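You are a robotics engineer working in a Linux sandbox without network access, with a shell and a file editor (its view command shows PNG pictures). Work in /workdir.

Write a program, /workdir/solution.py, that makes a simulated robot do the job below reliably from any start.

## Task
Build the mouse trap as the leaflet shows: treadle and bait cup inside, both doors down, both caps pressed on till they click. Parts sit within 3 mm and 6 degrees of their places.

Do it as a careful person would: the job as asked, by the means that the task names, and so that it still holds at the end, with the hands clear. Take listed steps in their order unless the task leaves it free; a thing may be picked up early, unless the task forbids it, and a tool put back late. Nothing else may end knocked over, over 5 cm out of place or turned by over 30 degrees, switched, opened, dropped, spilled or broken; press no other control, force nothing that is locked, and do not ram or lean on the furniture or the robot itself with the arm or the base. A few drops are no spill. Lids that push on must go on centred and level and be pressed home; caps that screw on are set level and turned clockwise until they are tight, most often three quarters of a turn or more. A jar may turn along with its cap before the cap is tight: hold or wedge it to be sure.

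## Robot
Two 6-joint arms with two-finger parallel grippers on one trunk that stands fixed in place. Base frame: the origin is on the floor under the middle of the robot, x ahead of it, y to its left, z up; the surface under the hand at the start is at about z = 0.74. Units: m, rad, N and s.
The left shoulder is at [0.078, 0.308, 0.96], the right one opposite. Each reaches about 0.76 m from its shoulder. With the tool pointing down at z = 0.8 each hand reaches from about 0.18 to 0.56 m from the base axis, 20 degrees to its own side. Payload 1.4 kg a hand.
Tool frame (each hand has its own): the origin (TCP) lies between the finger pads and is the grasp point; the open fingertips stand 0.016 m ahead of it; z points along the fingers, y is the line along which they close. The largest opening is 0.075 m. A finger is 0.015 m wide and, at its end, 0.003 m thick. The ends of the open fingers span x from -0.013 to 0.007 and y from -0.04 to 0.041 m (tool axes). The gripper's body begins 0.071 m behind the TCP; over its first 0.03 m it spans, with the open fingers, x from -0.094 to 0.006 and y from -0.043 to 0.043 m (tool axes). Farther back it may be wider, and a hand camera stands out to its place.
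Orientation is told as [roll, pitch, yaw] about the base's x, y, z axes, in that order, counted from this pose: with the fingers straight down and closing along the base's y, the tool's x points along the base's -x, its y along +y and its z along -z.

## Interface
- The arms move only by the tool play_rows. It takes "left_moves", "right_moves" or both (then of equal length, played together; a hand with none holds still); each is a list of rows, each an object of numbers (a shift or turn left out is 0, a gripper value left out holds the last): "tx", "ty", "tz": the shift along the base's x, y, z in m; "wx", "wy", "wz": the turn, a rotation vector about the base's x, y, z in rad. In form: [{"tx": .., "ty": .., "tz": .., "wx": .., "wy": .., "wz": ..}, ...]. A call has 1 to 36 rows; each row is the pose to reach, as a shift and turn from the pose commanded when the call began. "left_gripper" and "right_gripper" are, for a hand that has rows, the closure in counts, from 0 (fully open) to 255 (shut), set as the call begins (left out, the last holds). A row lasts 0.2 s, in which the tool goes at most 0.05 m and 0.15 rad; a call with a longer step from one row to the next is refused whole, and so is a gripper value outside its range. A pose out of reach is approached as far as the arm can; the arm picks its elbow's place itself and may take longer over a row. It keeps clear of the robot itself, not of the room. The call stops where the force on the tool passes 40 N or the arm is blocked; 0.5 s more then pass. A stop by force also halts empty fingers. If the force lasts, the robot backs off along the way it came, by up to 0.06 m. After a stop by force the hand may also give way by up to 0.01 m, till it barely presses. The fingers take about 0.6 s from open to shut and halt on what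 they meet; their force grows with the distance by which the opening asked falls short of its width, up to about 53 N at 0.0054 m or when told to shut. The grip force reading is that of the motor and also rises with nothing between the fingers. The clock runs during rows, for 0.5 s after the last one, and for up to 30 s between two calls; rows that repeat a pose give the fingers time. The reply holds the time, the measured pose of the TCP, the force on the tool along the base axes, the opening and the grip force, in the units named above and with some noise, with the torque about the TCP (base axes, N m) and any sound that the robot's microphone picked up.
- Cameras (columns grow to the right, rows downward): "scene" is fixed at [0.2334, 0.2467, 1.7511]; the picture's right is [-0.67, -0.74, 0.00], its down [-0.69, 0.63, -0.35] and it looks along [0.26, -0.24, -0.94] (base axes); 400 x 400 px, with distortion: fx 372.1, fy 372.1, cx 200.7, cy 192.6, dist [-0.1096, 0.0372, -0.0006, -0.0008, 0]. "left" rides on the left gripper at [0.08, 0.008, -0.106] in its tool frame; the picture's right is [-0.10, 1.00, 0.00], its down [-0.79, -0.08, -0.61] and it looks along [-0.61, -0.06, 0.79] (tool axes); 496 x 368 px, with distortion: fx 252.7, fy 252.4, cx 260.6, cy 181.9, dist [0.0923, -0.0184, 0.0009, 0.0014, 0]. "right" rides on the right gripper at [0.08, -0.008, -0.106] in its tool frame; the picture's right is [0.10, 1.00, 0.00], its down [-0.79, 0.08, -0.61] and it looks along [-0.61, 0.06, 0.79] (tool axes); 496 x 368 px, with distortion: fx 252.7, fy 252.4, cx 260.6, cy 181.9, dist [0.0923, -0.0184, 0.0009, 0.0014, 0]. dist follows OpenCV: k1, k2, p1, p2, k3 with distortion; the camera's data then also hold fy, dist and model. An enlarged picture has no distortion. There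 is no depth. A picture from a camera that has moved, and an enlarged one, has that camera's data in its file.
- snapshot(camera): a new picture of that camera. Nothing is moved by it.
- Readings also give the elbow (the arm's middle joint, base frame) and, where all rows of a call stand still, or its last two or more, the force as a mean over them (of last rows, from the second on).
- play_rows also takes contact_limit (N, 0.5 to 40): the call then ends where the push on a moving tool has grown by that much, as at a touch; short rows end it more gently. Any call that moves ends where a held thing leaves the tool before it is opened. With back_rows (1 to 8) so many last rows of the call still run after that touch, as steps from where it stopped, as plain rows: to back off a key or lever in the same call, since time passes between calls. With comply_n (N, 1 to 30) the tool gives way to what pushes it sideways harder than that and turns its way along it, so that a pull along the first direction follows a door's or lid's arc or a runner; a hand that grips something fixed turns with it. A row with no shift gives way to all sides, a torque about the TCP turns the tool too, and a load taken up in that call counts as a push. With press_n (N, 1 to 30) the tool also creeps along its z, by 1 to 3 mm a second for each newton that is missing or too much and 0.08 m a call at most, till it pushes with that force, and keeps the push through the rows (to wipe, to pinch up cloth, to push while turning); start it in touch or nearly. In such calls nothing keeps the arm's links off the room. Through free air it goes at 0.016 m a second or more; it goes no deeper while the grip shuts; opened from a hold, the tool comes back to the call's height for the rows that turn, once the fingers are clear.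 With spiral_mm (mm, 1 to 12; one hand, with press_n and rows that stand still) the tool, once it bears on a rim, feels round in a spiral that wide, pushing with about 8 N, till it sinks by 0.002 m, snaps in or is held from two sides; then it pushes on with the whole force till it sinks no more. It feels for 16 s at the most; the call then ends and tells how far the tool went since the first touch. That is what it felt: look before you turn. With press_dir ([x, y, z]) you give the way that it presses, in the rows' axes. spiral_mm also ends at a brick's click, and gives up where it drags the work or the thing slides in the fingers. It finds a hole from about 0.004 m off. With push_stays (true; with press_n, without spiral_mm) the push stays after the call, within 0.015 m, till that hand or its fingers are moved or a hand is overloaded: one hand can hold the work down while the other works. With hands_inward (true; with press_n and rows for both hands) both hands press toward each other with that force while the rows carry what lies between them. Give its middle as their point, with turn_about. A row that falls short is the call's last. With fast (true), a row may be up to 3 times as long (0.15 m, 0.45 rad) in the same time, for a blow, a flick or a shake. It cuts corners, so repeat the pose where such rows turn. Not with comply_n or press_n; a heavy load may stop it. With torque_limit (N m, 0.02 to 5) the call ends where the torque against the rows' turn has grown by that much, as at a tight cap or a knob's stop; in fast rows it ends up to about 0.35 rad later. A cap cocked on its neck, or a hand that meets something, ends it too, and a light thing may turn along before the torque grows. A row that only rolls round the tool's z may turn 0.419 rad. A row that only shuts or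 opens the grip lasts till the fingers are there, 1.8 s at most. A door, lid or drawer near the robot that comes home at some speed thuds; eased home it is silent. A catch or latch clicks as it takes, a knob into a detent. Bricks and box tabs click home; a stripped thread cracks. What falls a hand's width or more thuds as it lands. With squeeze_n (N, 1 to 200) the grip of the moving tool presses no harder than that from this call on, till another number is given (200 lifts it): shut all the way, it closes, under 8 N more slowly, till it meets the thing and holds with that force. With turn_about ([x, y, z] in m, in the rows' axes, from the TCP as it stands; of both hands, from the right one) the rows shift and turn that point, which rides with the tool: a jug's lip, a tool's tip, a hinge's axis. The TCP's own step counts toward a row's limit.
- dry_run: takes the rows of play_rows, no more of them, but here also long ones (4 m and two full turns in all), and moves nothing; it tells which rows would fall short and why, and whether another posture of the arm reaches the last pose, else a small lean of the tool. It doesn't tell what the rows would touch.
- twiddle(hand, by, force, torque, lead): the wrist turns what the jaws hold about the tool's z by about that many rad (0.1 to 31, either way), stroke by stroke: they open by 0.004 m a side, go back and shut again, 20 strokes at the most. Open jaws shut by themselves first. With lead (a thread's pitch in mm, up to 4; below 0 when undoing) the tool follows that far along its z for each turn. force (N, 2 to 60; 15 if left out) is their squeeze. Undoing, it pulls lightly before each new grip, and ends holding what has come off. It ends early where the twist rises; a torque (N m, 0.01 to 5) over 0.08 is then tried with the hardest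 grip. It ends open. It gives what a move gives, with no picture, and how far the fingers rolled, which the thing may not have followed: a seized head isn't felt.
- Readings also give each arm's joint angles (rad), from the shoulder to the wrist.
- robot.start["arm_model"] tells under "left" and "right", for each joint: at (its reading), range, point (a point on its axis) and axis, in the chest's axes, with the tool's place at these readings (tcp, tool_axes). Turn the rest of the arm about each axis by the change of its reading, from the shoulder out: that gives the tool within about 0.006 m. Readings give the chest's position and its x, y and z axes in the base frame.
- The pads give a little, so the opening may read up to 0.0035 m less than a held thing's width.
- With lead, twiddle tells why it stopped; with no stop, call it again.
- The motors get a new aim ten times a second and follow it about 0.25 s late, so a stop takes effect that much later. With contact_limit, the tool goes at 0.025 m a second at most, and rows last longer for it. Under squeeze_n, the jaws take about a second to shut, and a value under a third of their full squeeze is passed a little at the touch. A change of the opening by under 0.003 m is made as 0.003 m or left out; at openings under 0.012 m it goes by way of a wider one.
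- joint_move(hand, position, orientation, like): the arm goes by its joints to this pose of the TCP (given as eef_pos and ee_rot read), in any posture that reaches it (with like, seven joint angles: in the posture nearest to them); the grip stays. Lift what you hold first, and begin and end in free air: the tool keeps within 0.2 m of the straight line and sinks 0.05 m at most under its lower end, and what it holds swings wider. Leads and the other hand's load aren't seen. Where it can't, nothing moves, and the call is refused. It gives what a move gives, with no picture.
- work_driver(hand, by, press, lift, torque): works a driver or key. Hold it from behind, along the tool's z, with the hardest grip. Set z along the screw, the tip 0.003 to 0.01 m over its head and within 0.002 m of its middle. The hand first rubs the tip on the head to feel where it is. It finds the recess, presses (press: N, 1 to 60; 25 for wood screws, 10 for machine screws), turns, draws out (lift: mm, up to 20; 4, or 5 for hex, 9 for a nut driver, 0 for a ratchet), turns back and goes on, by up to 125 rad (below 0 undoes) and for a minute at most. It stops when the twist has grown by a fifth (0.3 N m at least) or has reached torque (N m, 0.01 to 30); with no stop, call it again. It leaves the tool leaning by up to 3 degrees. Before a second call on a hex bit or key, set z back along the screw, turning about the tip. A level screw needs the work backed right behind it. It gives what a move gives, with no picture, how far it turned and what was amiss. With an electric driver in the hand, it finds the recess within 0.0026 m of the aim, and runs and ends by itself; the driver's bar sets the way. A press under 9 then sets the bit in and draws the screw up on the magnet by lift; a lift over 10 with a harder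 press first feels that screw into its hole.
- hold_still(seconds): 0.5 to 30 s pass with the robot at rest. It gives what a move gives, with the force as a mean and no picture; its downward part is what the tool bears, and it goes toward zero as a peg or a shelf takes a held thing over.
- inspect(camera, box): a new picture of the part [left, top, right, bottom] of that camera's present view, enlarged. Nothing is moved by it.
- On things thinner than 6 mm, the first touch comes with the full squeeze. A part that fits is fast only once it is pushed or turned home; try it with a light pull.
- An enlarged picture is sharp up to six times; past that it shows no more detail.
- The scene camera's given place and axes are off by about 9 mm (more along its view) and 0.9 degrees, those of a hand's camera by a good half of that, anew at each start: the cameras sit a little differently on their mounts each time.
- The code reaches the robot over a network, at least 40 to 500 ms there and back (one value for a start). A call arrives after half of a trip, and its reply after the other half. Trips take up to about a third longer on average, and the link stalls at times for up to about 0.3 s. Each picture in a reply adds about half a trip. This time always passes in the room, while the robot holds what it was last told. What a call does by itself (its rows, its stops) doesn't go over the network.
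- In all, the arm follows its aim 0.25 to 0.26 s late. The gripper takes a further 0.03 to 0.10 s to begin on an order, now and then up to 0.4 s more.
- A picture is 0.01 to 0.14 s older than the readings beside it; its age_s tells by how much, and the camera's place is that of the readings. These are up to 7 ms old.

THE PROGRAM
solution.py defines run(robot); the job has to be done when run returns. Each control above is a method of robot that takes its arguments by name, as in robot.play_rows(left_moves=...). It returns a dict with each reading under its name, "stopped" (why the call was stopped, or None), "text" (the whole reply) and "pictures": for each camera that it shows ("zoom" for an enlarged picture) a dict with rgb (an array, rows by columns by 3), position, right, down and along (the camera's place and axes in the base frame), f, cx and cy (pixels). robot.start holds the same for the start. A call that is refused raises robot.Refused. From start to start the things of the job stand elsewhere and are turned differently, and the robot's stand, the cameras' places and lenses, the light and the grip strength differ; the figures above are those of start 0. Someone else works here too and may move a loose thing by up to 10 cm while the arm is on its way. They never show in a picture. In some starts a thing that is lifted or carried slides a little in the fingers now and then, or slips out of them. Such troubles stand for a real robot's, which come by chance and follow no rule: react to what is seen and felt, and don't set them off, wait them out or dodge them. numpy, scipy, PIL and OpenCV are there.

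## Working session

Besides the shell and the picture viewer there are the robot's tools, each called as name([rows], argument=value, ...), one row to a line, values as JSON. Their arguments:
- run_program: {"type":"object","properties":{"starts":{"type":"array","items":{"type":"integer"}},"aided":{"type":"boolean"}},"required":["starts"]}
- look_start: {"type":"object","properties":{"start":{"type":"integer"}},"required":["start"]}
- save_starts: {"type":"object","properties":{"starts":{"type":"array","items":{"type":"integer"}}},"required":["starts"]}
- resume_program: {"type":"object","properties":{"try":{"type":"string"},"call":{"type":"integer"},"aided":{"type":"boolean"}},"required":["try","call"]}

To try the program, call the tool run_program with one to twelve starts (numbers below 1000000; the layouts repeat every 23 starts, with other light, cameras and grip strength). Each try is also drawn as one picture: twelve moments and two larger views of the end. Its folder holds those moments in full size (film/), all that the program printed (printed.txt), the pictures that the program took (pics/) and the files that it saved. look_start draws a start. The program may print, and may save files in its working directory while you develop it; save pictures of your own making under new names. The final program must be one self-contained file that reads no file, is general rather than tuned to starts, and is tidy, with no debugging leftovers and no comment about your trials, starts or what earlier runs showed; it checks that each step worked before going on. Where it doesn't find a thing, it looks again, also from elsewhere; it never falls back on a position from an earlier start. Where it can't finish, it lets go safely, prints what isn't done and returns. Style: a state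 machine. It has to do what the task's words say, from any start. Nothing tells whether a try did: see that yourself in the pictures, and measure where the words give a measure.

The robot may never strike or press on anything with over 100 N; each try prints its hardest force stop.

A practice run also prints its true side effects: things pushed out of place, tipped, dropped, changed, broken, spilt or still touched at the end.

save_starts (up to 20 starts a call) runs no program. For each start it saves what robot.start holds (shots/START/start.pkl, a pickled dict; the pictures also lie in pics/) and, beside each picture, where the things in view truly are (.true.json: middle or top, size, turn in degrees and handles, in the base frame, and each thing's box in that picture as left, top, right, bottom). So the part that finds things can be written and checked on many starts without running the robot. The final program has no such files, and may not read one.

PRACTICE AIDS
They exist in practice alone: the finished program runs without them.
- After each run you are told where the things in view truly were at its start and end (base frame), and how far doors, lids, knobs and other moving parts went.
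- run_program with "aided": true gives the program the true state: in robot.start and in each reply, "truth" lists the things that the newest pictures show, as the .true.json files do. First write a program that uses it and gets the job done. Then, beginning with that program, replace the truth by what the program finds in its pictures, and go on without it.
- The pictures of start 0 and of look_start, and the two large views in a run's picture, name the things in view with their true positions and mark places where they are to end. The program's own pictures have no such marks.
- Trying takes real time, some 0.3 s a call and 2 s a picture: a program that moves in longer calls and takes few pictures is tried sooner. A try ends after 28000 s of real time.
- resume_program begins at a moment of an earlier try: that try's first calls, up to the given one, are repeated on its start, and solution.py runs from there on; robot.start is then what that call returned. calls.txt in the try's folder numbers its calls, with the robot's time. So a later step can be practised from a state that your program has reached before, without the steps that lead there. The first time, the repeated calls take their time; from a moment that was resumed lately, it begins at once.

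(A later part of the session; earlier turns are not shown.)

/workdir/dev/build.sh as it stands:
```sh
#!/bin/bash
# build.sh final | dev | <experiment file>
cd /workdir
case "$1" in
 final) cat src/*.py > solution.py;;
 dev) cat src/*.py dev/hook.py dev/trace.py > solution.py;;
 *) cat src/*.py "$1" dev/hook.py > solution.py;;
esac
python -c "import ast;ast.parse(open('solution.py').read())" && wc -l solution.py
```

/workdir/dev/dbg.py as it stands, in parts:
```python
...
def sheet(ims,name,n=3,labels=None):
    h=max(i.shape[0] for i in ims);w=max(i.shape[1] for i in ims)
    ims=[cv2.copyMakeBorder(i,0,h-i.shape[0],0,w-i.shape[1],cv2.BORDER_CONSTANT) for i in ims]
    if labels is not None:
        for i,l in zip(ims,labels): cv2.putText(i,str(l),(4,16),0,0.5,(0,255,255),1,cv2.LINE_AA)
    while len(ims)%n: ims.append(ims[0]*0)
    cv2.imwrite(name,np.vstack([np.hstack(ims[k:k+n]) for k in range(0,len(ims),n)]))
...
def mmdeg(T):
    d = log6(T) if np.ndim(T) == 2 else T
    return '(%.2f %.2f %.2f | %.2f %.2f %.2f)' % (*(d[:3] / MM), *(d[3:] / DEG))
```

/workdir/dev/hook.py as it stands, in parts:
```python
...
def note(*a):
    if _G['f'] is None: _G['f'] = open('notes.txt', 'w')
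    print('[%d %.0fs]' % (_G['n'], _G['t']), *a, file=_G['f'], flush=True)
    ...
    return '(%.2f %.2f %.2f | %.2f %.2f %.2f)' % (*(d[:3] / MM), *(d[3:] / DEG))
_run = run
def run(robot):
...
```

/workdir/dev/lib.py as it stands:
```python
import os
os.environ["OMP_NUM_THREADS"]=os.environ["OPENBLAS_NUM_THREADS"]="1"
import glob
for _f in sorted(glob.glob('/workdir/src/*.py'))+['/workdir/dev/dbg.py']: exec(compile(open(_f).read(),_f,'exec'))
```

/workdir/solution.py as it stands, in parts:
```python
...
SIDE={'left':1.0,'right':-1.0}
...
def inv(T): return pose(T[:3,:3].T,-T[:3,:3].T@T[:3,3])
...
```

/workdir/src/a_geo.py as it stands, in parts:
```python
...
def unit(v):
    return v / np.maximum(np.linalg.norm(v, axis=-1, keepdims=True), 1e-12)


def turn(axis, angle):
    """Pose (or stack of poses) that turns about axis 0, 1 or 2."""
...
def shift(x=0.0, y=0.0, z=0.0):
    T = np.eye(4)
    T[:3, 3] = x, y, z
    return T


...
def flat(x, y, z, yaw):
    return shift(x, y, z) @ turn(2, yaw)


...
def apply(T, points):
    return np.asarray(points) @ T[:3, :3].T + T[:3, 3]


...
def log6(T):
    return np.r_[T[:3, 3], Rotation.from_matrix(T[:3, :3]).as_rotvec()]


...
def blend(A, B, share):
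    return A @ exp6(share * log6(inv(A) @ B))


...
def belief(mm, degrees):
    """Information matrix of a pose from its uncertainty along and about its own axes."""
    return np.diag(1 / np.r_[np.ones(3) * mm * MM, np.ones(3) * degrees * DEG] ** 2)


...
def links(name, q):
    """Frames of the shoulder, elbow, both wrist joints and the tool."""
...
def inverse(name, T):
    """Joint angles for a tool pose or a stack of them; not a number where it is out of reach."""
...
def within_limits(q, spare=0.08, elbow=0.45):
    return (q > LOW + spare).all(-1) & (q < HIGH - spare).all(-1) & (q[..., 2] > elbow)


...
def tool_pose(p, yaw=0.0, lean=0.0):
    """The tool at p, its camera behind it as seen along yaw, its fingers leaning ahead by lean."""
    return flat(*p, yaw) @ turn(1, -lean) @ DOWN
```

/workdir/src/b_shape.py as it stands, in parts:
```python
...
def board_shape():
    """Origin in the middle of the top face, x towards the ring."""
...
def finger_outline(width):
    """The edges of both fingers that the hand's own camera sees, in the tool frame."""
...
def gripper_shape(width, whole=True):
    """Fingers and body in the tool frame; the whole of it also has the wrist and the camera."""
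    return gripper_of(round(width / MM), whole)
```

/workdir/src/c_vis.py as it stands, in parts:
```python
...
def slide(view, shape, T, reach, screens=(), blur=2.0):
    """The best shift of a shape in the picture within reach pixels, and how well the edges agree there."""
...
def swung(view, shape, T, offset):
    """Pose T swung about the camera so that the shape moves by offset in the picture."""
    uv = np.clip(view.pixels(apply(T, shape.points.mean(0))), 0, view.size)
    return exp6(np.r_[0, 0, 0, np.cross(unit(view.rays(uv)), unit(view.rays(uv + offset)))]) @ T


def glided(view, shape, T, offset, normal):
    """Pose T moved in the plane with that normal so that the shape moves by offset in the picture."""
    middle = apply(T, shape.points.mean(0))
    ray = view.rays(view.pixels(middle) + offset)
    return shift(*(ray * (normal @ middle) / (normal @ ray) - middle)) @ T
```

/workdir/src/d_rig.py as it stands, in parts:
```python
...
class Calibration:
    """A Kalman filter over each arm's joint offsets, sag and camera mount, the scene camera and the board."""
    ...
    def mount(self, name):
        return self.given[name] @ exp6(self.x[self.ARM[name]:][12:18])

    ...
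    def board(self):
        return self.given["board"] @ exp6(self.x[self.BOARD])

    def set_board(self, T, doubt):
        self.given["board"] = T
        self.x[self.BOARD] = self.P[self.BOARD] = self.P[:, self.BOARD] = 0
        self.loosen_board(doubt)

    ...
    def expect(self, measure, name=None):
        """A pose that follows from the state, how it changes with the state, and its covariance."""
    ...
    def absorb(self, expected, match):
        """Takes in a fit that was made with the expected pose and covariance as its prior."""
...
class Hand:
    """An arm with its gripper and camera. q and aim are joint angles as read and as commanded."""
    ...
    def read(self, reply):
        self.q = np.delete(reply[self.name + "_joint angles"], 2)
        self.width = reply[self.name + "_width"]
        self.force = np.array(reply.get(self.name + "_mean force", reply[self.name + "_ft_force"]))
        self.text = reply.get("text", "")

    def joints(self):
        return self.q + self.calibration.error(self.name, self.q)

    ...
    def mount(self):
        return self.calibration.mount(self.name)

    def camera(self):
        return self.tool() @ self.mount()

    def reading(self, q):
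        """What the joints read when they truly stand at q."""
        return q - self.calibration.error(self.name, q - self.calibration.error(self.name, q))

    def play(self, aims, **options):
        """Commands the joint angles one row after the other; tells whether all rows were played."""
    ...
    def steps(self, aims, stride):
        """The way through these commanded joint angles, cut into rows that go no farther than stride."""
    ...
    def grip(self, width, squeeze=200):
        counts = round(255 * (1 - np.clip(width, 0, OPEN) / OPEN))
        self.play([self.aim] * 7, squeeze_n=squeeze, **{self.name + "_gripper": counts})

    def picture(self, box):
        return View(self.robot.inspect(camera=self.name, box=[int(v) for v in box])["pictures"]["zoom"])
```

```bash
cd /workdir && cat > dev/x1.py <<'E'

BOARD=board_shape()
def see_fingers(h,first):
    cal=h.calibration;view=h.picture([150,110,370,274]);shape=finger_outline(h.width)
    ex=cal.expect(lambda:inv(h.mount()));T=ex[0]
    if first: T=glided(view,shape,T,slide(view,shape,T,50)[0],Z)
    m=fit([view],shape,T,np.linalg.inv(ex[2]),widths=(8,5,3,2,1.2,1) if first else (3,2,1.2,1),mean=ex[0])
    cal.absorb(ex,m)
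def see_board(h,learn=True,tag=''):
    cal=h.calibration;v=h.picture([90,20,430,270])
    ex=cal.expect(lambda:inv(h.camera())@cal.board(),h.name)
    scr=[(gripper_shape(h.width,False),inv(h.mount()),2*MM)]
    off,sc=slide(v,BOARD,ex[0],120,scr,3.0)
    m=fit([v],BOARD,swung(v,BOARD,ex[0],off),np.linalg.inv(ex[2]) if learn else belief(30,10),scr,(12,10,8,6,4,2.5,1.5,1,0.8),ex[0])
    qt=inverse(h.name,cal.board()@inv(m.T)@inv(h.mount()))
    if learn and m.quality>0.5: cal.absorb(ex,m)
    note(tag,'q %.2f'%m.quality,mmdeg(inv(ex[0])@m.T),'dq',np.round((qt-h.joints())*1e3,1),'lag',np.round((h.q-h.aim)*1e3))
    return cal.board()@inv(m.T)@inv(h.mount())
def go(h,T,stride=0.035,**k):
    return h.play(h.steps([h.reading(inverse(h.name,T))],stride),**k)
def run(robot):
    tb=[t for t in robot.start['truth'] if 'board' in t['name']][0]
    cal=Calibration(np.eye(4));cal.set_board(flat(*tb['centre'][:2],0.754,tb['yaw']*DEG),0.01)
    L,R=Hand(robot,'left',cal),Hand(robot,'right',cal)
    c=cal.board()[:3,3]
    for h in (R,L):
        s=SIDE[h.name]
        go(h,tool_pose((0.36,0.15*s,0.93),-0.3*s,0.2))
        for k,w in enumerate((0.075,0.05,0.025)):
            h.grip(w);see_fingers(h,k==0)
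        h.grip(OPEN)
        for yaw,lean,z,back in [(-0.6,0.3,0.93,0.1),(0.0,0.5,0.9,0.14),(-1.0,0.3,0.9,0.1),(-0.5,0.0,0.93,0.12),(-0.4,0.6,0.88,0.1),(0.3,0.3,0.92,0.12)]:
            T=tool_pose((c[0]-back*np.cos(yaw*s),c[1]-back*np.sin(yaw*s),z),yaw*s,lean)
            if within_limits(inverse(h.name,T),elbow=0.75): go(h,T);see_board(h)
        if h is R:
            for q in ([0.466,0.761,0.972,1.25,1.295,-1.03],[0.615,1.141,0.429,1.217,1.388,-0.456],[0.973,0.502,1.548,0.719,1.905,0.696]):
                h.play(h.steps([np.array(q)],0.035))
                for k in range(4):
                    see_board(h,False,'far');h.read(robot.hold_still(seconds=0.5+k))
            go(h,tool_pose((0.27,-0.2,0.98),0.3,0))
    h=L
    go(h,tool_pose((c[0]-0.1,c[1]+0.04,0.9),-0.4,0.3));a0=h.aim.copy();data=[]
    for k in list(range(0,-16,-2))+list(range(-16,16,2))+list(range(16,-4,-2)):
        h.play([a0+k*1e-3*np.array([1,1,-1,1,1,1])]);T=see_board(h,False,'stair %d'%k);data.append((h.aim,h.q,T))
    _pk.dump(data,open('stair.pkl','wb'))
    see_board(h)
    B=cal.board();post=min((apply(B,(0,b*0.043,0.055)) for b in (-1,1)),key=lambda p:p[0])
    h.grip(0.04);G=tool_pose(post,-0.3,0.25)
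    go(h,shift(z=0.06)@G);see_board(h);B=cal.board();G[:3,3]=min((apply(B,(0,b*0.043,0.055)) for b in (-1,1)),key=lambda p:p[0])
    go(h,shift(z=0.03)@G,0.01);go(h,G,0.01);h.grip(0);note('width',h.width,h.force)
    goal=shift(-0.05,0.03)@B@turn(2,0.15)
    for s in (0.33,0.66,1):
        go(h,blend(B,goal,s)@inv(B)@G,0.006);note('force',h.force,h.width)
    h.grip(0.04);go(h,shift(z=0.06)@goal@inv(B)@G,0.01);cal.set_board(goal,0.01);see_board(h);note(mmdeg(cal.x[cal.BOARD]))
E
dev/build.sh dev/x1.py
```

```text
809 solution.py
```

run_program(starts=[0], aided=true)

```text
start 0: the program ran to its end; ended at 159 s after 142 calls; force stops 0; side effects: none; picture: runs/007_start0/film.png
truly, at the start (base frame, m): trap board middle [0.526, 0.098, 0.784], turned -89.0 degrees; trap treadle middle [0.38, 0.027, 0.754], turned 2.0 degrees; bait cup middle [0.473, -0.074, 0.752], turned -75.0 degrees; mesh tunnel middle [0.565, 0.332, 0.77], turned -70.0 degrees; carrying handle middle [0.429, -0.288, 0.759], turned -121.0 degrees; door guide middle [0.406, 0.372, 0.779], turned -74.0 degrees; drop door middle [0.56, -0.201, 0.797], turned -90.0 degrees; door guide middle [0.43, 0.273, 0.779], turned -104.0 degrees; drop door middle [0.56, -0.257, 0.797], turned -90.0 degrees; push cap middle [0.522, -0.134, 0.748], turned 14.0 degrees; push cap middle [0.564, -0.081, 0.748], turned 81.0 degrees
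truly, at the end (base frame, m): trap board middle [0.481, 0.12, 0.784], turned -87.0 degrees; trap treadle middle [0.38, 0.027, 0.754], turned 2.0 degrees; bait cup middle [0.473, -0.074, 0.752], turned -75.0 degrees; mesh tunnel middle [0.565, 0.332, 0.77], turned -70.0 degrees; carrying handle middle [0.429, -0.288, 0.759], turned -121.0 degrees; door guide middle [0.406, 0.372, 0.779], turned -74.0 degrees; drop door middle [0.56, -0.201, 0.797], turned -90.0 degrees; door guide middle [0.43, 0.273, 0.779], turned -104.0 degrees; drop door middle [0.56, -0.257, 0.797], turned -90.0 degrees; push cap middle [0.522, -0.134, 0.748], turned 14.0 degrees; push cap middle [0.564, -0.081, 0.748], turned 81.0 degrees; mouse trap leaflet middle [0.731, 0.099, 0.873], turned -91.0 degrees
calls 0 cpu 22
```

```bash
cd /workdir && grep -v stair runs/007_start0/notes.txt | cut -c1-170; python - <<'E'
exec(open('/workdir/dev/lib.py').read())
D=pickle.load(open('runs/007_start0/stair.pkl','rb'))
a0,q0,T0=D[0];t0=inverse('left',T0)
for a,q,T in D[::1]: print(np.round((a-a0)[0]*1e3),np.round((q-a)*1e3*[1,1,-1,1,1,1]).astype(int),np.round((inverse('left',T)-t0-(a-a0))*1e3*[1,1,-1,1,1,1],1))
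E
```

```text
[0 0s]  q 0.77 (-11.23 -11.09 -9.29 | -0.34 2.68 -0.64) dq [  -3.4   69.2 -125.1   57.8    2.3    5.8] lag [ 1.  1. -5.  4. -5. -2.]
[0 0s]  q 0.78 (2.22 1.37 1.31 | 0.35 -0.09 -0.03) dq [ -2.5   8.2 -12.5   0.7  -9.9 -15.9] lag [-1. -1.  2. -1.  3.  1.]
[0 0s] far q 0.76 (-0.04 -0.83 -0.87 | -0.26 -0.15 0.35) dq [  0.5 -13.4  22.5 -15.9   0.4   6.9] lag [ 2. -2.  2.  0.  5.  4.]
[0 0s] far q 0.76 (0.16 -0.80 -0.84 | -0.28 -0.16 0.27) dq [  0.5 -12.7  21.6 -15.7   0.1   5.3] lag [ 2. -2.  2.  0.  5.  5.]
[0 0s] far q 0.76 (-0.11 -0.13 -0.08 | -0.19 -0.11 0.26) dq [  0.7 -12.8  23.7 -16.1   0.3   5.4] lag [ 2. -2.  0.  0.  5.  5.]
[0 0s] far q 0.76 (-0.01 -0.21 -0.05 | -0.21 -0.11 0.26) dq [  0.9 -12.5  23.5 -16.3   0.5   5.6] lag [ 2. -2.  0.  0.  5.  5.]
[0 0s] far q 0.76 (-17.63 26.66 35.34 | 4.34 2.85 0.07) dq [  0.3 -56.6 212.5 -65.7  -1.1   1.9] lag [ -1.  -8.   4. -20.  -7.  -7.]
[0 0s] far q 0.78 (-4.99 7.72 2.19 | -0.05 -0.10 0.10) dq [   0.1 -119.5  240.7 -123.2   -0.3    2.1] lag [ -1.  -3.   7. -13.  -7.  -7.]
[0 0s] far q 0.78 (-5.11 7.85 2.52 | -0.04 -0.09 0.10) dq [   0.2 -121.1  244.9 -125.7   -0.2    2.2] lag [ -1.  -3.   6. -13.  -7.  -7.]
[0 0s] far q 0.78 (-5.16 7.78 2.48 | -0.04 -0.08 0.11) dq [   0.1 -120.7  244.  -125.1   -0.1    2.3] lag [ -1.  -3.   6. -13.  -7.  -7.]
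[0 0s] far q 0.76 (42.48 -30.41 -46.19 | -3.72 -5.12 -0.02) dq [   0.3    4.  -120.2    5.5    1.1   -0.6] lag [-3.  1. -5. -2. -1. -5.]
[0 0s] far q 0.76 (-0.21 0.36 0.82 | 0.24 0.06 0.08) dq [-1.1  4.  -7.2  6.9 -2.6  1.2] lag [-1.  1.  2. -3. -1. -5.]
[0 0s] far q 0.76 (0.29 -0.06 0.02 | 0.16 -0.01 0.09) dq [-0.8  3.5 -7.9  6.4 -2.   1.6] lag [-1.  1.  4. -3. -1. -5.]
[0 0s] far q 0.76 (0.11 -0.03 0.04 | 0.17 -0.01 0.10) dq [-1.2  3.1 -7.5  6.4 -2.3  1.4] lag [-1.  1.  4. -3. -1. -5.]
[0 0s]  q 0.77 (-13.45 -8.57 -18.55 | -3.99 0.97 -1.28) dq [ -4.9 -43.8  61.6 -18.3   7.3  11.6] lag [-1. -4.  2.  3. -0.  6.]
[0 0s]  q 0.77 (-0.30 1.16 -0.58 | 0.18 -0.18 0.05) dq [ 0.9 -7.5  8.7  2.5  2.9  5.9] lag [ 1.  4. -2. -1. -5. -3.]
[0 0s]  q 0.75 (0.71 -0.25 -0.18 | -0.22 -0.12 0.04) dq [-0.2 -5.3  7.8 -2.6  2.6  2.2] lag [ 1. -2.  4. -1.  1.  6.]
[0 0s]  q 0.75 (-1.01 -0.10 0.82 | 0.00 0.07 0.04) dq [ 0.7 -0.   1.6 -1.2 -0.5  1.5] lag [-1. -4.  4. -3. -6. -5.]
[0 0s]  q 0.75 (1.55 0.48 0.33 | 0.16 -0.01 -0.16) dq [-2.4 -0.  -0.5  2.5 -0.8 -0.3] lag [ 0.  2. -5.  7. -3. -3.]
[0 0s]  q 0.77 (0.89 -0.03 -0.25 | 0.01 -0.00 -0.13) dq [-1.2 -0.8  0.4  0.7  0.   0.5] lag [ 2. -7.  9. -8. -1. -7.]
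[0 0s]  q 0.75 (-1.12 0.94 0.48 | 0.06 -0.07 0.20) dq [ 2.6  1.  -0.5  0.8  0.4 -0.6] lag [ 1.  2. -2.  3. -0.  2.]
[0 0s]  q 0.78 (0.99 0.11 -0.81 | -0.10 0.01 -0.14) dq [-2.  -7.9 12.5 -4.4  0.4  0.2] lag [ 2. -5. 10. -7. -2. -1.]
[0 0s] width 0.0053 [ 0.8  -0.67  0.9 ]
[0 0s] force [1.  0.5 1. ] 0.0053
[0 0s] force [ 2.5 -1.6  1.7] 0.0053
[0 0s] force [ 3.2 -2.1 -0.4] 0.0053
[0 0s]  q 0.77 (8.51 4.97 0.36 | 0.03 -0.07 -7.04) dq [  4.4 -17.9  28.8   1.8  29.6 122.7] lag [ 1. -3.  8. -8.  0. -3.]
[0 0s] (7.49 5.02 0.00 | 0.00 0.00 -6.93)
0.0 [1 2 0 1 0 5] [ 0.  0. -0.  0.  0.  0.]
-2.0 [3 4 2 3 2 7] [2.4 2.3 2.9 2.8 2.6 2.6]
-4.0 [1 4 2 5 4 6] [3.  2.9 4.3 5.4 5.2 3.4]
-6.0 [2 4 2 3 3 1] [ 3.1  1.7  3.6  4.2  4.6 -2.1]
-8.0 [4 3 3 5 5 3] [ 4.6  2.4  4.2  5.6  6.1 -0.7]
-10.0 [4 3 3 4 7 5] [4.1 0.8 3.9 3.9 7.1 1. ]
-12.0 [6 3 3 6 9 7] [5.6 2.6 5.7 5.9 8.7 2.5]
-14.0 [4 5 5 8 9 7] [ 5.   5.1  8.9  9.1 10.5  3.1]
-16.0 [3 2 5 4 2 4] [ 2.5  0.3  7.2  5.1  1.1 -0.7]
-14.0 [1 0 2 1 0 2] [ 0.2 -1.3  5.2  2.1 -1.1 -3. ]
-12.0 [ 1 -4  0 -1 -2  0] [-2.  -3.5  2.7 -0.1 -3.3 -4.1]
-10.0 [ 0  1  5  2 -4 -2] [-3.3  0.7  7.8  3.6 -3.7 -5.2]
-8.0 [ 0 -1  3  0 -4 -3] [-4.  -1.2  6.   1.7 -5.8 -5.8]
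-6.0 [-2 -3 -3 -2 -8 -5] [-6.  -3.2  0.8 -0.5 -7.9 -8.1]
-4.0 [ -4  -5  -5  -4 -10  -7] [-7.7 -5.4 -1.5 -2.5 -9.7 -9.6]
-2.0 [ 1 -5 -5 -4  0  2] [-2.6 -4.9 -1.5 -2.   0.1 -2. ]
0.0 [-1 -7 -7 -6 -2  0] [-4.5 -7.1 -4.2 -4.9 -1.8 -3.8]
2.0 [ 1 -2 -4 -3 -2 -2] [-2.9 -3.8 -1.6 -2.  -2.9 -5.9]
4.0 [ 0 -4 -6 -5 -4 -4] [-5.3 -5.6 -3.4 -4.1 -5.7 -8.5]
6.0 [ 0 -4 -6 -5 -6 -4] [-3.8 -5.6 -4.  -5.1 -6.5 -7.2]
8.0 [-2 -6 -8 -7 -8 -6] [-5.7 -7.8 -6.6 -7.8 -8.5 -9.1]
10.0 [-2 -1 -3 -2 -8 -1] [-6.9 -2.5  0.  -2.2 -8.1 -5.8]
12.0 [ 3 -2  0  1  0 -2] [-2.  -1.8  3.2  0.3 -0.6 -5.4]
14.0 [ 2 -2 -2 -3 -2 -2] [-1.5 -3.8  0.6 -1.9 -2.5 -5.7]
16.0 [ 0 -4 -4 -5 -4 -4] [-3.5 -6.  -1.8 -4.2 -4.5 -7.9]
14.0 [ 2 -2 -5 -3 -2 -2] [-0.9 -4.1 -3.8 -3.7 -1.7 -5.3]
12.0 [ 3  0 -3 -1  0  0] [ 1.2 -1.7 -1.3 -1.5  0.2 -3.1]
10.0 [3 0 2 3 1 2] [ 3.   0.   2.7  1.9  2.  -1.3]
8.0 [3 4 6 5 4 4] [4.  3.2 8.6 5.4 3.3 0.1]
6.0 [ 2 -1 -6 -5  3  4] [ 2.3 -1.7 -3.9 -4.1  4.8  2.2]
4.0 [ 4  1 -4 -2  7  6] [ 4.3 -0.3 -3.2 -3.2  7.   4.2]
2.0 [4 3 0 0 9 7] [ 4.1  1.3  0.8 -1.   7.9  3.9]
0.0 [ 1  0 -2  1 -2  2] [ 1.8  0.8  0.9  1.5 -0.3 -1.1]
-2.0 [1 2 2 3 0 2] [ 1.7  1.6  3.   1.8  1.3 -1.6]
```

```bash
cd /workdir && sed -i 's/^_run = run/_run = run/; s/_run(robot if hasattr(robot, .replay.) else _Rec(robot))/_run(robot if isinstance(robot, _Rec) or type(robot).__name__ == "Replay" else _Rec(robot))/' dev/hook.py && python - <<'E'
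s=open('/workdir/dev/x1.py').read()
head=s[:s.index('def run')]
open('/workdir/dev/xh.py','w').write(head)
open('/workdir/dev/x2.py','w').write(head+'''
def quick(h):
    cal=h.calibration;v=h.picture([90,20,430,270]);scr=[(gripper_shape(h.width,False),inv(h.mount()),2*MM)]
    m=fit([v],BOARD,inv(h.camera())@cal.board(),belief(30,10),scr,(6,4,2.5,1.5,1,0.8))
    return cal.board()@inv(m.T)@inv(h.mount())
def run(robot):
    tb=[t for t in robot.start['truth'] if 'board' in t['name']][0]
    cal=Calibration(np.eye(4));cal.set_board(flat(*tb['centre'][:2],0.754,tb['yaw']*DEG),0.01)
    h=Hand(robot,'left',cal);c=cal.board()[:3,3];s=1;rng=np.random.default_rng(0)
    go(h,tool_pose((0.36,0.15*s,0.93),-0.3*s,0.2))
    for k,w in enumerate((0.075,0.05,0.025)):
        h.grip(w);see_fingers(h,k==0)
    h.grip(OPEN)
    for yaw,lean,z,back in [(-0.6,0.3,0.93,0.1),(0.0,0.5,0.9,0.14),(-1.0,0.3,0.9,0.1),(-0.4,0.6,0.88,0.1)]:
        T=tool_pose((c[0]-back*np.cos(yaw*s),c[1]-back*np.sin(yaw*s),z),yaw*s,lean)
        if within_limits(inverse(h.name,T),elbow=0.75): go(h,T);see_board(h)
    T0=tool_pose((c[0]-0.06,c[1]+0.02,0.86),-0.2,0.3);go(h,T0);data=[]
    J=lambda T:h.reading(inverse(h.name,T))
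    for mode in ('1row','3rows','6rows','cl','cl30','dither','dither2','plain'):
        for k in range(9):
            T=shift(*rng.uniform(-2e-3,2e-3,3))@T0;a=J(T);up=J(shift(z=0.03 if mode=='cl30' else 0.015)@T)-a
            back=np.where(np.abs(up)>0.016,up,0.016*np.where(up<-0.003,-1,1))
            if mode=='plain': back=up
            if mode in('1row','3rows','6rows','plain'):
                n={'1row':1,'3rows':3,'6rows':6,'plain':3}[mode];h.play([a+back]*2+[a+back*(1-(i+1)/n) for i in range(n)])
            elif mode.startswith('cl'):
                h.play([a+back]);h.play([a],contact_limit=8)
            else:
                sg=np.sign(back);amps=(18,-14,11,-8,6,-4,2,0) if mode=='dither' else (20,20,-10,0)
                h.play([a+sg*x*1e-3 for x in amps])
            A=quick(h);data.append((mode,T,A,h.q-h.aim,back))
            if mode in('3rows','cl'):
                dz=(3,6,12)[k%3];T2=shift(z=-dz*MM)@T;h.play([J(T2)],**({'contact_limit':8} if mode=='cl' else {}));data.append((mode+'+%d'%dz,shift(z=-dz*MM)@A,quick(h),h.q-h.aim,back))
    _pk.dump(data,open('rep.pkl','wb'))
    see_board(h)
    B=cal.board();post=min((apply(B,(0,b*0.043,0.055)) for b in (-1,1)),key=lambda p:p[0])
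    h.grip(0.04);G=tool_pose(post,-0.3,0.25)
    go(h,shift(z=0.06)@G);see_board(h);B=cal.board();G[:3,3]=min((apply(B,(0,b*0.043,0.055)) for b in (-1,1)),key=lambda p:p[0])
    go(h,shift(z=0.03)@G,0.01);go(h,G,0.01);h.grip(0);note('width',h.width,h.force)
    goal=shift(-0.085,0.0)@B
    go(h,goal@inv(B)@G,0.006);note('force',h.force,h.width)
    h.grip(0.04);go(h,shift(z=0.06)@goal@inv(B)@G,0.01);cal.set_board(goal,0.01);see_board(h);note(mmdeg(cal.x[cal.BOARD]))
''')
E
dev/build.sh dev/x2.py
```

```text
817 solution.py
```

run_program(starts=[3,13], aided=true)

```text
start 3: the program ran to its end; ended at 246 s after 226 calls; force stops 0; side effects: none; picture: runs/008_start3/film.png
truly, at the start (base frame, m): trap board middle [0.565, 0.14, 0.784], turned 91.0 degrees; trap treadle middle [0.508, -0.081, 0.754], turned -98.0 degrees; bait cup middle [0.375, 0.313, 0.752], turned 7.0 degrees; mesh tunnel middle [0.516, 0.342, 0.77], turned -6.0 degrees; carrying handle middle [0.323, -0.15, 0.759], turned 126.0 degrees; door guide middle [0.347, 0.404, 0.779], turned -54.0 degrees; drop door middle [0.51, -0.201, 0.797], turned -90.0 degrees; door guide middle [0.33, 0.254, 0.779], turned -96.0 degrees; drop door middle [0.51, -0.257, 0.797], turned -90.0 degrees; push cap middle [0.444, -0.117, 0.748], turned 127.0 degrees; push cap middle [0.333, -0.039, 0.748], turned -16.0 degrees
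truly, at the end (base frame, m): trap board middle [0.487, 0.139, 0.784], turned 90.0 degrees; trap treadle middle [0.508, -0.081, 0.754], turned -98.0 degrees; bait cup middle [0.375, 0.313, 0.752], turned 7.0 degrees; mesh tunnel middle [0.516, 0.342, 0.77], turned -6.0 degrees; carrying handle middle [0.323, -0.15, 0.759], turned 126.0 degrees; door guide middle [0.347, 0.404, 0.779], turned -54.0 degrees; drop door middle [0.51, -0.201, 0.797], turned -90.0 degrees; door guide middle [0.33, 0.254, 0.779], turned -96.0 degrees; drop door middle [0.51, -0.257, 0.797], turned -90.0 degrees; push cap middle [0.444, -0.117, 0.748], turned 127.0 degrees; push cap middle [0.333, -0.039, 0.748], turned -16.0 degrees; mouse trap leaflet middle [0.751, 0.065, 0.873], turned -90.0 degrees
calls 226 cpu 17

start 13: the program ran to its end; ended at 306 s after 226 calls; force stops 0; side effects: none; picture: runs/008_start13/film.png
truly, at the start (base frame, m): trap board middle [0.523, 0.127, 0.784], turned 117.0 degrees; trap treadle middle [0.424, -0.118, 0.754], turned -6.0 degrees; bait cup middle [0.369, 0.182, 0.752], turned 9.0 degrees; mesh tunnel middle [0.624, 0.384, 0.77], turned 74.0 degrees; carrying handle middle [0.364, -0.239, 0.759], turned 44.0 degrees; door guide middle [0.484, 0.38, 0.779], turned -84.0 degrees; drop door middle [0.51, -0.201, 0.797], turned -90.0 degrees; door guide middle [0.353, 0.326, 0.779], turned -101.0 degrees; drop door middle [0.51, -0.257, 0.797], turned -90.0 degrees; push cap middle [0.423, -0.055, 0.748], turned -7.0 degrees; push cap middle [0.593, -0.111, 0.748], turned 66.0 degrees
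truly, at the end (base frame, m): trap board middle [0.444, 0.126, 0.784], turned 115.0 degrees; trap treadle middle [0.424, -0.118, 0.754], turned -6.0 degrees; bait cup middle [0.343, 0.176, 0.752], turned 26.0 degrees; mesh tunnel middle [0.624, 0.384, 0.77], turned 74.0 degrees; carrying handle middle [0.364, -0.239, 0.759], turned 44.0 degrees; door guide middle [0.484, 0.38, 0.779], turned -84.0 degrees; drop door middle [0.51, -0.201, 0.797], turned -90.0 degrees; door guide middle [0.353, 0.326, 0.779], turned -101.0 degrees; drop door middle [0.51, -0.257, 0.797], turned -90.0 degrees; push cap middle [0.423, -0.055, 0.748], turned -7.0 degrees; push cap middle [0.593, -0.111, 0.748], turned 66.0 degrees; mouse trap leaflet middle [0.745, 0.062, 0.873], turned -90.0 degrees
calls 226 cpu 17
```

```bash
cd /workdir && python - <<'E'
exec(open('/workdir/dev/lib.py').read())
for st in (3,13):
    D=pickle.load(open(f'runs/008_start{st}/rep.pkl','rb'))
    print(st,np.round(D[0][4]*1e3),inverse('left',D[0][1]))
    for mode in dict.fromkeys(d[0] for d in D):
        E=np.array([np.r_[(A[:3,3]-T[:3,3])/MM,log6(A@inv(T))[3:]/DEG] for m,T,A,l,b in D if m==mode]);Lg=np.array([l for m,T,A,l,b in D if m==mode])*1e3
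        print('%-9s'%mode,'mean',np.round(E.mean(0),2),'sd',np.round(E.std(0),2),'lag',np.round(Lg.mean(0),1),np.round(Lg.std(0),1))
E
tail -4 runs/008_start*/notes.txt | cut -c1-150
```

```text
3 [ 16. -16. -38.  51.  16.  16.] [0.308  0.7152 1.3299 0.7981 1.6026 0.1032]
1row      mean [-0.79 -1.3   1.22  0.15  0.01 -0.17] sd [0.86 0.66 0.36 0.12 0.09 0.11] lag [ 1.7 -2.9  0.1  2.5  3.   0. ] [1.6 4.3 6.9 4.2 1.4 3. ]
3rows     mean [-0.06 -1.04  0.67  0.15  0.07 -0.1 ] sd [0.31 0.55 0.36 0.1  0.1  0.15] lag [-0.   2.1 -5.8  4.9  3.2  1. ] [1.6 1.8 3.3 3.  1.5 3. ]
3rows+3   mean [-0.01  0.32 -0.08 -0.07 -0.06 -0.09] sd [0.12 0.34 0.5  0.11 0.07 0.13] lag [ 0.5 -0.6 -1.   1.6  2.5 -0.3] [1.3 1.6 3.2 1.9 2.7 2.4]
3rows+6   mean [-0.34  0.21  0.3  -0.01  0.   -0.01] sd [0.14 0.02 0.78 0.   0.02 0.  ] lag [-0.3 -0.9 -3.6  6.1  1.8 -1.7] [1.1 2.9 3.1 1.1 1.5 1.8]
3rows+12  mean [-0.06  0.46  0.35 -0.01  0.04  0.02] sd [0.26 0.44 0.56 0.02 0.05 0.04] lag [ 0.3  1.5 -3.5  4.6  3.6  2.6] [0.8 0.6 2.4 4.2 1.3 1. ]
6rows     mean [-0.23 -1.28  1.18  0.24  0.09 -0.06] sd [0.32 0.34 0.59 0.11 0.07 0.15] lag [ 1.5  1.2 -7.   8.   5.   1.6] [1.  1.9 3.5 2.8 2.4 2.4]
cl        mean [-0.85 -1.51  0.92  0.2   0.04 -0.06] sd [0.55 0.5  0.67 0.12 0.12 0.12] lag [ 2.  -1.1 -1.3  3.7  4.8  3.1] [1.6 3.8 6.1 5.5 2.2 2.9]
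cl+3      mean [ 0.23  0.4  -0.12  0.02  0.07  0.01] sd [0.35 0.51 0.3  0.   0.01 0.01] lag [ 1.2 -2.9  2.1  0.5  3.3  1.8] [0.3 3.4 5.5 4.6 0.6 1.9]
cl+6      mean [ 0.43  0.37  0.34 -0.02 -0.03  0.01] sd [0.49 0.18 0.7  0.02 0.07 0.02] lag [ 1.9 -1.1 -2.1  5.   5.5  3.4] [0.9 2.9 1.5 2.2 2.1 0.4]
cl+12     mean [-0.03  0.22 -0.21 -0.02 -0.   -0.01] sd [0.4  0.18 0.09 0.01 0.05 0.01] lag [ 1.8 -0.8 -3.1  5.8  5.8  3.1] [2.3 0.8 0.3 1.7 3.  4.4]
cl30      mean [-0.92 -1.88  1.34  0.29  0.02 -0.08] sd [0.67 0.55 0.88 0.11 0.11 0.12] lag [ 3.8 -1.6 -2.6  5.8  6.7  3.1] [1.7 3.5 8.2 6.4 2.9 2.4]
dither    mean [ 0.14 -0.26  0.42 -0.01  0.09 -0.16] sd [0.51 0.36 0.87 0.06 0.16 0.09] lag [-0.1  0.6 -3.6  2.8  0.2 -2.1] [1.4 2.  3.3 2.4 1.2 1.5]
dither2   mean [ 0.73  0.13 -0.4  -0.1   0.2  -0.2 ] sd [1.14 0.79 1.1  0.1  0.13 0.09] lag [-0.9  4.6 -7.6  4.6 -2.4 -3.4] [1.7 4.9 8.6 5.8 1.3 2.1]
plain     mean [ 0.18  0.48  1.55 -0.11  0.12 -0.34] sd [0.4  0.6  0.63 0.03 0.04 0.02] lag [-2.  -0.8 -4.7  5.7 -3.1 -6.4] [0.8 2.  3.3 2.1 0.6 1. ]
13 [ 16. -17. -35.  52.  16.  16.] [0.3671 0.5778 1.5572 0.7105 1.62   0.1598]
1row      mean [-0.58 -0.44  0.63 -0.04 -0.22  0.07] sd [0.28 0.28 0.36 0.12 0.1  0.18] lag [ 0.5 -3.   1.   0.4  1.7  3.6] [1.  3.2 5.8 5.3 2.5 3. ]
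3rows     mean [-0.51 -0.35  0.73  0.12 -0.22  0.12] sd [0.17 0.25 0.37 0.11 0.1  0.15] lag [ 1.1 -2.  -0.2  1.3  4.7  4.7] [0.9 2.7 4.1 3.7 1.4 2.8]
3rows+3   mean [ 0.11  0.32 -0.06  0.02 -0.    0.02] sd [0.32 0.33 0.32 0.03 0.04 0.01] lag [ 0.4 -3.8  3.3 -2.5  4.3  5.7] [0.7 0.7 1.4 2.  1.2 1.6]
3rows+6   mean [-0.34  0.25 -0.51  0.02  0.09 -0.01] sd [0.26 0.09 0.17 0.01 0.02 0.01] lag [ 2.  -1.3  0.4  1.8  5.5  5. ] [0.8 2.9 4.2 2.  1.4 2.9]
3rows+12  mean [-0.09  0.11  0.23 -0.    0.01 -0.  ] sd [0.18 0.07 0.47 0.   0.   0.  ] lag [ 1.6 -0.2 -3.1  5.8  4.9  3. ] [0.4 1.5 3.9 5.1 1.  2.4]
6rows     mean [-0.39 -0.43  0.37  0.18 -0.23  0.11] sd [0.16 0.23 0.66 0.1  0.12 0.13] lag [ 1.4 -0.6 -1.2  1.3  5.9  4.7] [0.7 2.2 4.9 5.  1.8 2.1]
cl        mean [-0.38 -0.67  0.78  0.12 -0.2   0.15] sd [0.43 0.22 0.7  0.09 0.1  0.08] lag [ 2.  -0.4 -3.3  3.4  5.2  5.8] [0.6 2.5 3.3 3.4 1.6 1.4]
cl+3      mean [-0.11  0.12 -0.08  0.01  0.02 -0.  ] sd [0.28 0.11 0.43 0.02 0.03 0.02] lag [ 1.7 -1.9 -1.4  2.1  5.   5.1] [0.3 2.1 3.8 3.2 0.9 1.1]
cl+6      mean [-0.52  0.17 -1.06 -0.01  0.02 -0.11] sd [0.32 0.06 0.84 0.07 0.09 0.16] lag [ 2.5 -0.3 -0.8  0.8  4.9  4.7] [1.2 2.  2.1 3.3 1.6 2.6]
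cl+12     mean [ 0.09  0.92  0.03  0.01 -0.06  0.01] sd [0.11 0.29 0.75 0.02 0.02 0.01] lag [ 0.4 -2.3  0.9  0.6  5.1  5.1] [0.3 1.3 1.9 2.6 0.4 1.6]
cl30      mean [-0.48 -0.63  1.11  0.18 -0.24  0.16] sd [0.45 0.59 0.96 0.08 0.09 0.15] lag [ 2.5 -1.5 -3.6  4.2  6.6  6.9] [0.9 3.4 3.1 2.5 1.6 2. ]
dither    mean [-0.14  0.25 -0.29 -0.13 -0.17  0.04] sd [0.25 0.36 0.56 0.1  0.09 0.07] lag [ 0.3 -1.3  2.1 -3.  -0.   1.7] [0.9 1.8 3.2 3.4 2.2 1.3]
dither2   mean [ 0.05  1.21 -0.93 -0.12 -0.05  0.05] sd [0.37 0.52 0.41 0.09 0.05 0.09] lag [-0.2  0.8  0.9 -2.  -1.  -0.3] [1.1 2.1 3.9 2.8 1.6 1.1]
plain     mean [-0.22  0.93  0.99 -0.12 -0.03 -0.07] sd [0.37 0.83 0.43 0.02 0.04 0.05] lag [-0.7 -1.6 -2.3  4.9 -1.7 -1.3] [1.  1.3 2.1 1.5 0.6 1.2]tail: option used in invalid context -- 4
```

```bash
cd /workdir && python - <<'E'
exec(open('/workdir/dev/lib.py').read())
ims=[]
for s in range(23):
    d=pickle.load(open(f'shots/{s}/start.pkl','rb'));p=d['pictures']['scene']
    print(s,np.round(p['position'],2),np.round(p['along'],2),round(p['f']),np.round(d['left_eef_pos'],2),np.round(d['right_eef_pos'],2),np.round(d['left_ee_rot'][2],1),np.round(d['right_ee_rot'][2],1))
    ims.append(cv2.resize(p['rgb'][:,:,::-1],(300,300),interpolation=cv2.INTER_AREA))
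sheet(ims,'dev/o.png',6,range(23))
for q in ([0,-0.5,2.1,1.3,1.57,0],[0,-0.7,2.2,1.4,1.57,0],[0,-0.9,2.4,1.2,1.57,0],[0,-0.9,2.2,1.45,1.57,0]):
    print(q,[np.round(T[:3,3],2) for T in links('left',np.array(q))])
E
```

```text
0 [0.23 0.25 1.75] [ 0.26 -0.24 -0.94] 372 [0.29 0.42 1.01] [ 0.3  -0.16  0.98] 0.0 0.0
1 [0.27 0.27 1.76] [ 0.24 -0.18 -0.95] 345 [0.27 0.45 0.98] [ 0.3  -0.14  0.98] 0.0 0.0
2 [-0.03  0.64  1.5 ] [ 0.52 -0.56 -0.65] 370 [0.26 0.07 0.98] [ 0.33 -0.21  0.98] -0.0 0.0
3 [0.22 0.28 1.74] [ 0.21 -0.27 -0.94] 349 [0.26 0.46 0.98] [ 0.31 -0.11  0.98] 0.0 0.0
4 [0.2  0.01 1.8 ] [ 0.23 -0.03 -0.97] 321 [0.31 0.37 0.98] [ 0.29 -0.26  0.98] 0.0 0.0
5 [-0.02  0.71  1.35] [ 0.55 -0.63 -0.54] 416 [0.31 0.12 0.98] [ 0.27 -0.19  1.03] -0.0 0.0
6 [0.14 0.37 2.02] [ 0.27 -0.26 -0.93] 488 [0.32 0.11 0.98] [ 0.31 -0.13  0.98] -0.0 0.0
7 [0.18 0.12 1.77] [ 0.18 -0.22 -0.96] 352 [0.31 0.35 0.98] [ 0.29 -0.37  0.98] 0.0 0.0
8 [0.14 0.15 1.75] [ 0.35 -0.03 -0.94] 360 [0.27 0.45 0.98] [ 0.29 -0.16  0.98] 0.0 0.0
9 [0.24 0.31 1.84] [ 0.25 -0.16 -0.96] 368 [0.26 0.46 0.98] [ 0.25 -0.11  1.03] 0.0 0.0
10 [0.26 0.24 1.72] [ 0.11 -0.43 -0.9 ] 357 [0.31 0.3  0.98] [ 0.28 -0.34  0.98] -0.0 0.0
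11 [0.24 0.19 1.86] [ 0.17 -0.04 -0.98] 378 [0.25 0.47 0.98] [ 0.26 -0.09  1.03] 0.0 0.0
12 [ 0.25 -0.36  1.63] [ 0.27  0.42 -0.86] 405 [0.28 0.44 1.01] [ 0.3  -0.14  0.98] 0.0 0.0
13 [0.22 0.3  1.81] [ 0.25 -0.24 -0.94] 351 [0.28 0.44 0.98] [ 0.3  -0.15  0.98] 0.0 0.0
14 [0.29 0.14 1.79] [ 0.22 -0.03 -0.97] 355 [0.27 0.45 1.03] [ 0.29 -0.16  0.98] 0.0 0.0
15 [0.09 0.74 1.61] [ 0.34 -0.56 -0.76] 366 [0.3  0.15 0.98] [ 0.26 -0.08  1.02] -0.0 0.0
16 [0.04 0.36 2.06] [ 0.37 -0.17 -0.91] 488 [0.3  0.15 1.03] [ 0.27 -0.07  0.98] -0.0 0.0
17 [0.26 0.13 1.77] [ 0.2  -0.13 -0.97] 345 [0.29 0.4  0.98] [ 0.32 -0.24  0.98] 0.0 0.0
18 [0.48 0.22 1.81] [-0.05 -0.43 -0.9 ] 390 [0.32 0.35 0.98] [ 0.31 -0.46  0.98] 0.0 -0.0
19 [0.24 0.26 1.81] [ 0.27 -0.15 -0.95] 349 [0.26 0.46 0.98] [ 0.31 -0.12  0.98] 0.0 0.0
20 [0.21 0.28 1.79] [ 0.3  -0.18 -0.94] 359 [0.28 0.45 0.98] [ 0.29 -0.16  1.02] 0.0 0.0
21 [0.23 0.23 1.81] [ 0.3  -0.2  -0.93] 351 [0.28 0.44 0.98] [ 0.29 -0.17  0.98] 0.0 0.0
22 [0.25 0.19 1.83] [ 0.25 -0.07 -0.97] 377 [0.27 0.45 0.98] [ 0.29 -0.17  0.98] 0.0 0.0
[0, -0.5, 2.1, 1.3, 1.57, 0] [array([0.08, 0.3 , 0.96]), array([-0.05,  0.3 ,  1.19]), array([0.2 , 0.3 , 1.24]), array([0.22, 0.3 , 1.17]), array([0.21, 0.3 , 1.  ])]
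[0, -0.7, 2.2, 1.4, 1.57, 0] [array([0.08, 0.3 , 0.96]), array([-0.09,  0.3 ,  1.16]), array([0.15, 0.3 , 1.24]), array([0.17, 0.3 , 1.17]), array([0.16, 0.3 , 1.  ])]
[0, -0.9, 2.4, 1.2, 1.57, 0] [array([0.08, 0.3 , 0.96]), array([-0.13,  0.3 ,  1.12]), array([0.11, 0.3 , 1.2 ]), array([0.14, 0.3 , 1.13]), array([0.18, 0.3 , 0.97])]
[0, -0.9, 2.2, 1.45, 1.57, 0] [array([0.08, 0.3 , 0.96]), array([-0.13,  0.3 ,  1.12]), array([0.09, 0.3 , 1.25]), array([0.12, 0.3 , 1.18]), array([0.14, 0.3 , 1.01])]
```

View /workdir/dev/o.png

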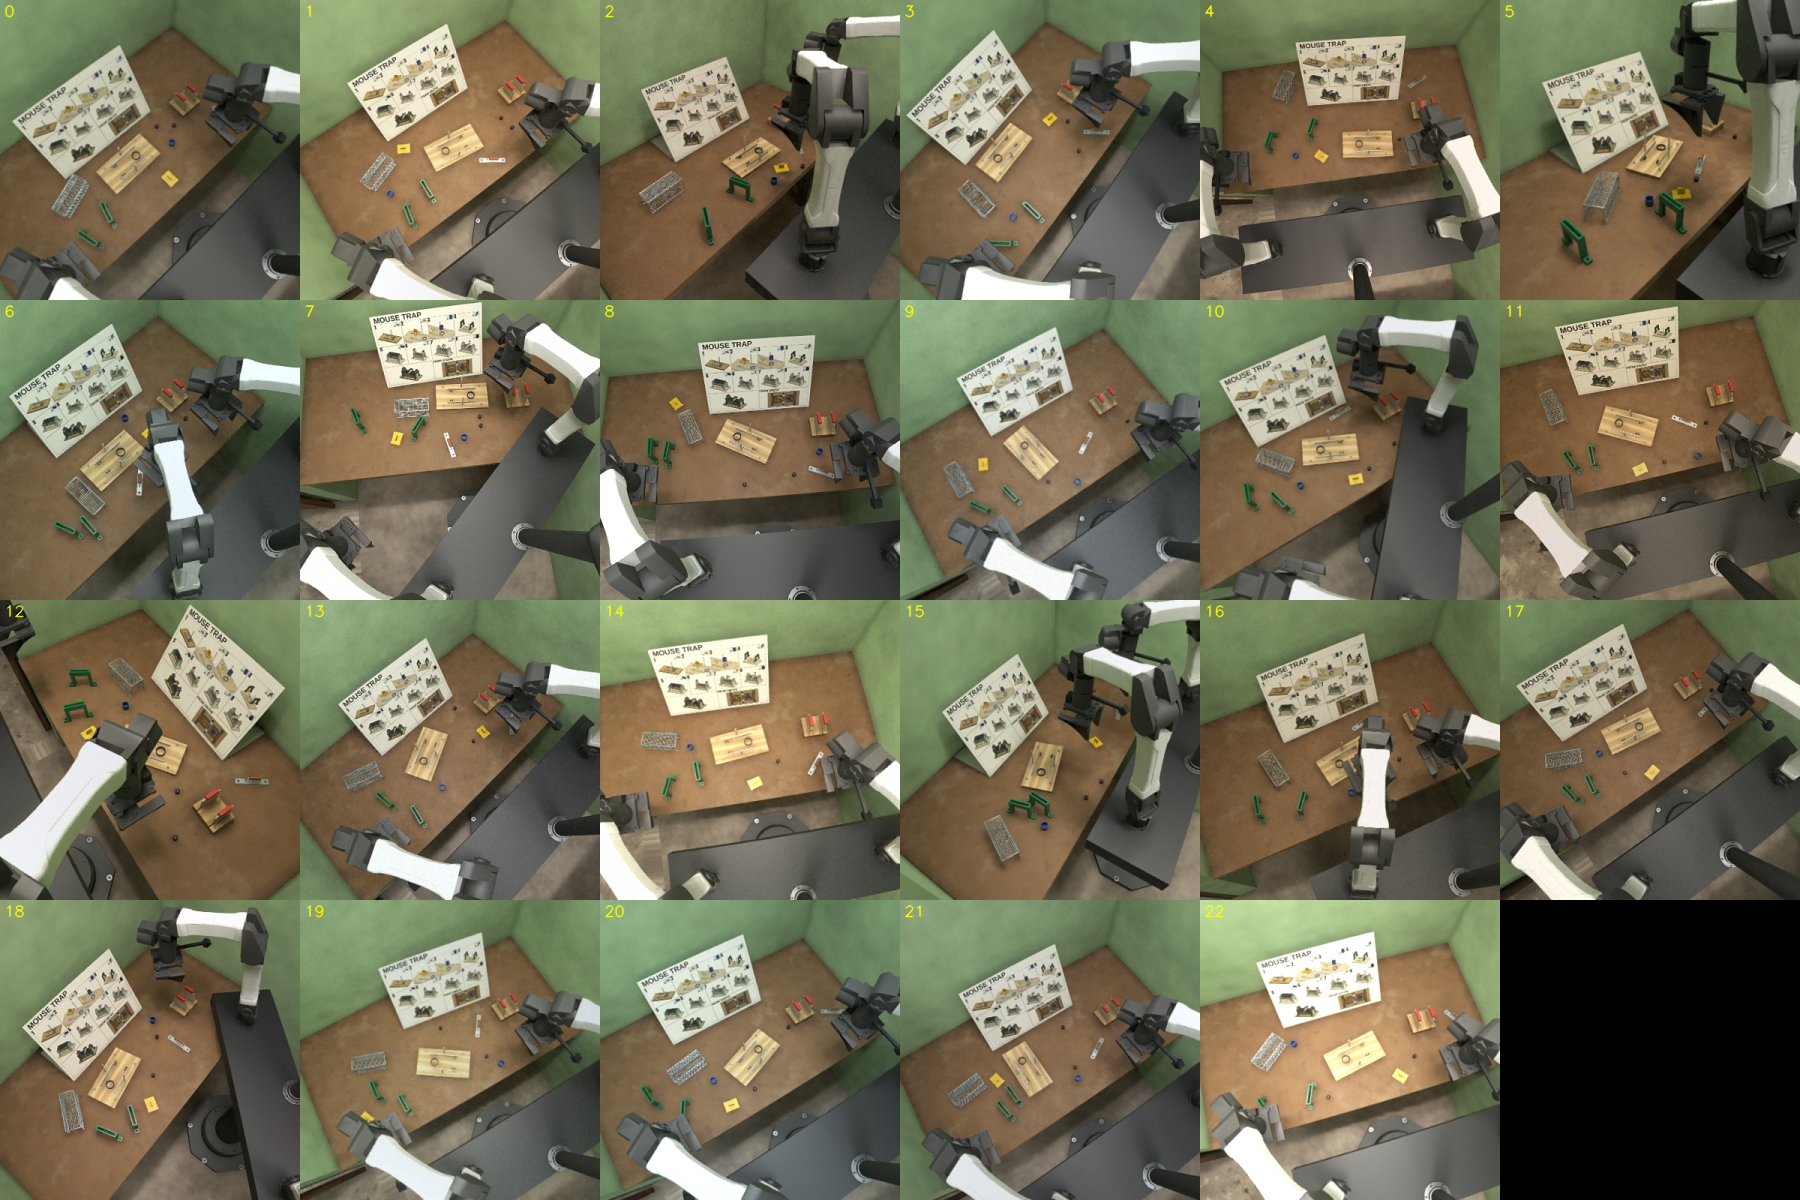

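```bash
cd /workdir && cat >> src/a_geo.py <<'E'


# Balls that cover the arm: frame (as in links), centre and radius.
BALLS = ([(0, (0, 0, z), 0.046) for z in (0, 0.07, 0.14, 0.2, 0.264)]
         + [(1, (-0.06, 0, z), 0.046) for z in (0.01, 0.07, 0.13, 0.19, 0.245)] + [(3, (0, 0, 0), 0.046)]
         + [(4, (-0.044, 0, -0.115), 0.04), (4, (-0.065, 0, -0.07), 0.055), (4, (-0.02, 0, -0.07), 0.055),
            (4, (-0.01, 0, -0.02), 0.048), (4, (0.085, 0, -0.117), 0.03)])
RADII = np.array([radius for _, _, radius in BALLS])


def balls(name, q):
    frames = links(name, q)
    return np.stack([frames[k][..., :3, :3] @ centre + frames[k][..., :3, 3] for k, centre, _ in BALLS], -2)
E
cat dev/xh.py > dev/x3.py; cat >> dev/x3.py <<'E'
def run(robot):
    cal=Calibration(np.eye(4));eye=np.array(robot.start['pictures']['scene']['position'])
    P=np.array([(x,y,0.74) for x in np.arange(0.25,0.72,0.03) for y in np.arange(-0.45,0.55,0.03)]);d=unit(P-eye)
    H={n:Hand(robot,n,cal) for n in SIDE}
    for n,h in H.items():
        qs=np.array([[a,-0.5,2.1,1.25,1.57,0] for a in ((0,0.5,1.0) if n=='left' else (0,0.5))])
        hid=[(np.linalg.norm(np.cross(balls(n,q)[:,None]-eye,d),axis=2)<RADII[:,None]).any(0).sum() for q in qs]
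        h.park=qs[np.argmin(hid)];note(n,hid);h.play(h.steps([h.park],0.035))
    robot.snapshot(camera='scene')
    for y in (0,125,250):
        for x in (0,125,250): robot.inspect(camera='scene',box=[x,y,x+150,y+150])
    for n,h in H.items():
        s=SIDE[n];go(h,tool_pose((0.3,0.17*s,0.97),-0.3*s,0.25));robot.snapshot(camera=n);h.picture([0,0,496,368]);h.picture([90,20,430,270]);h.play(h.steps([h.park],0.035))
E
dev/build.sh dev/x3.py
```

```text
801 solution.py
```

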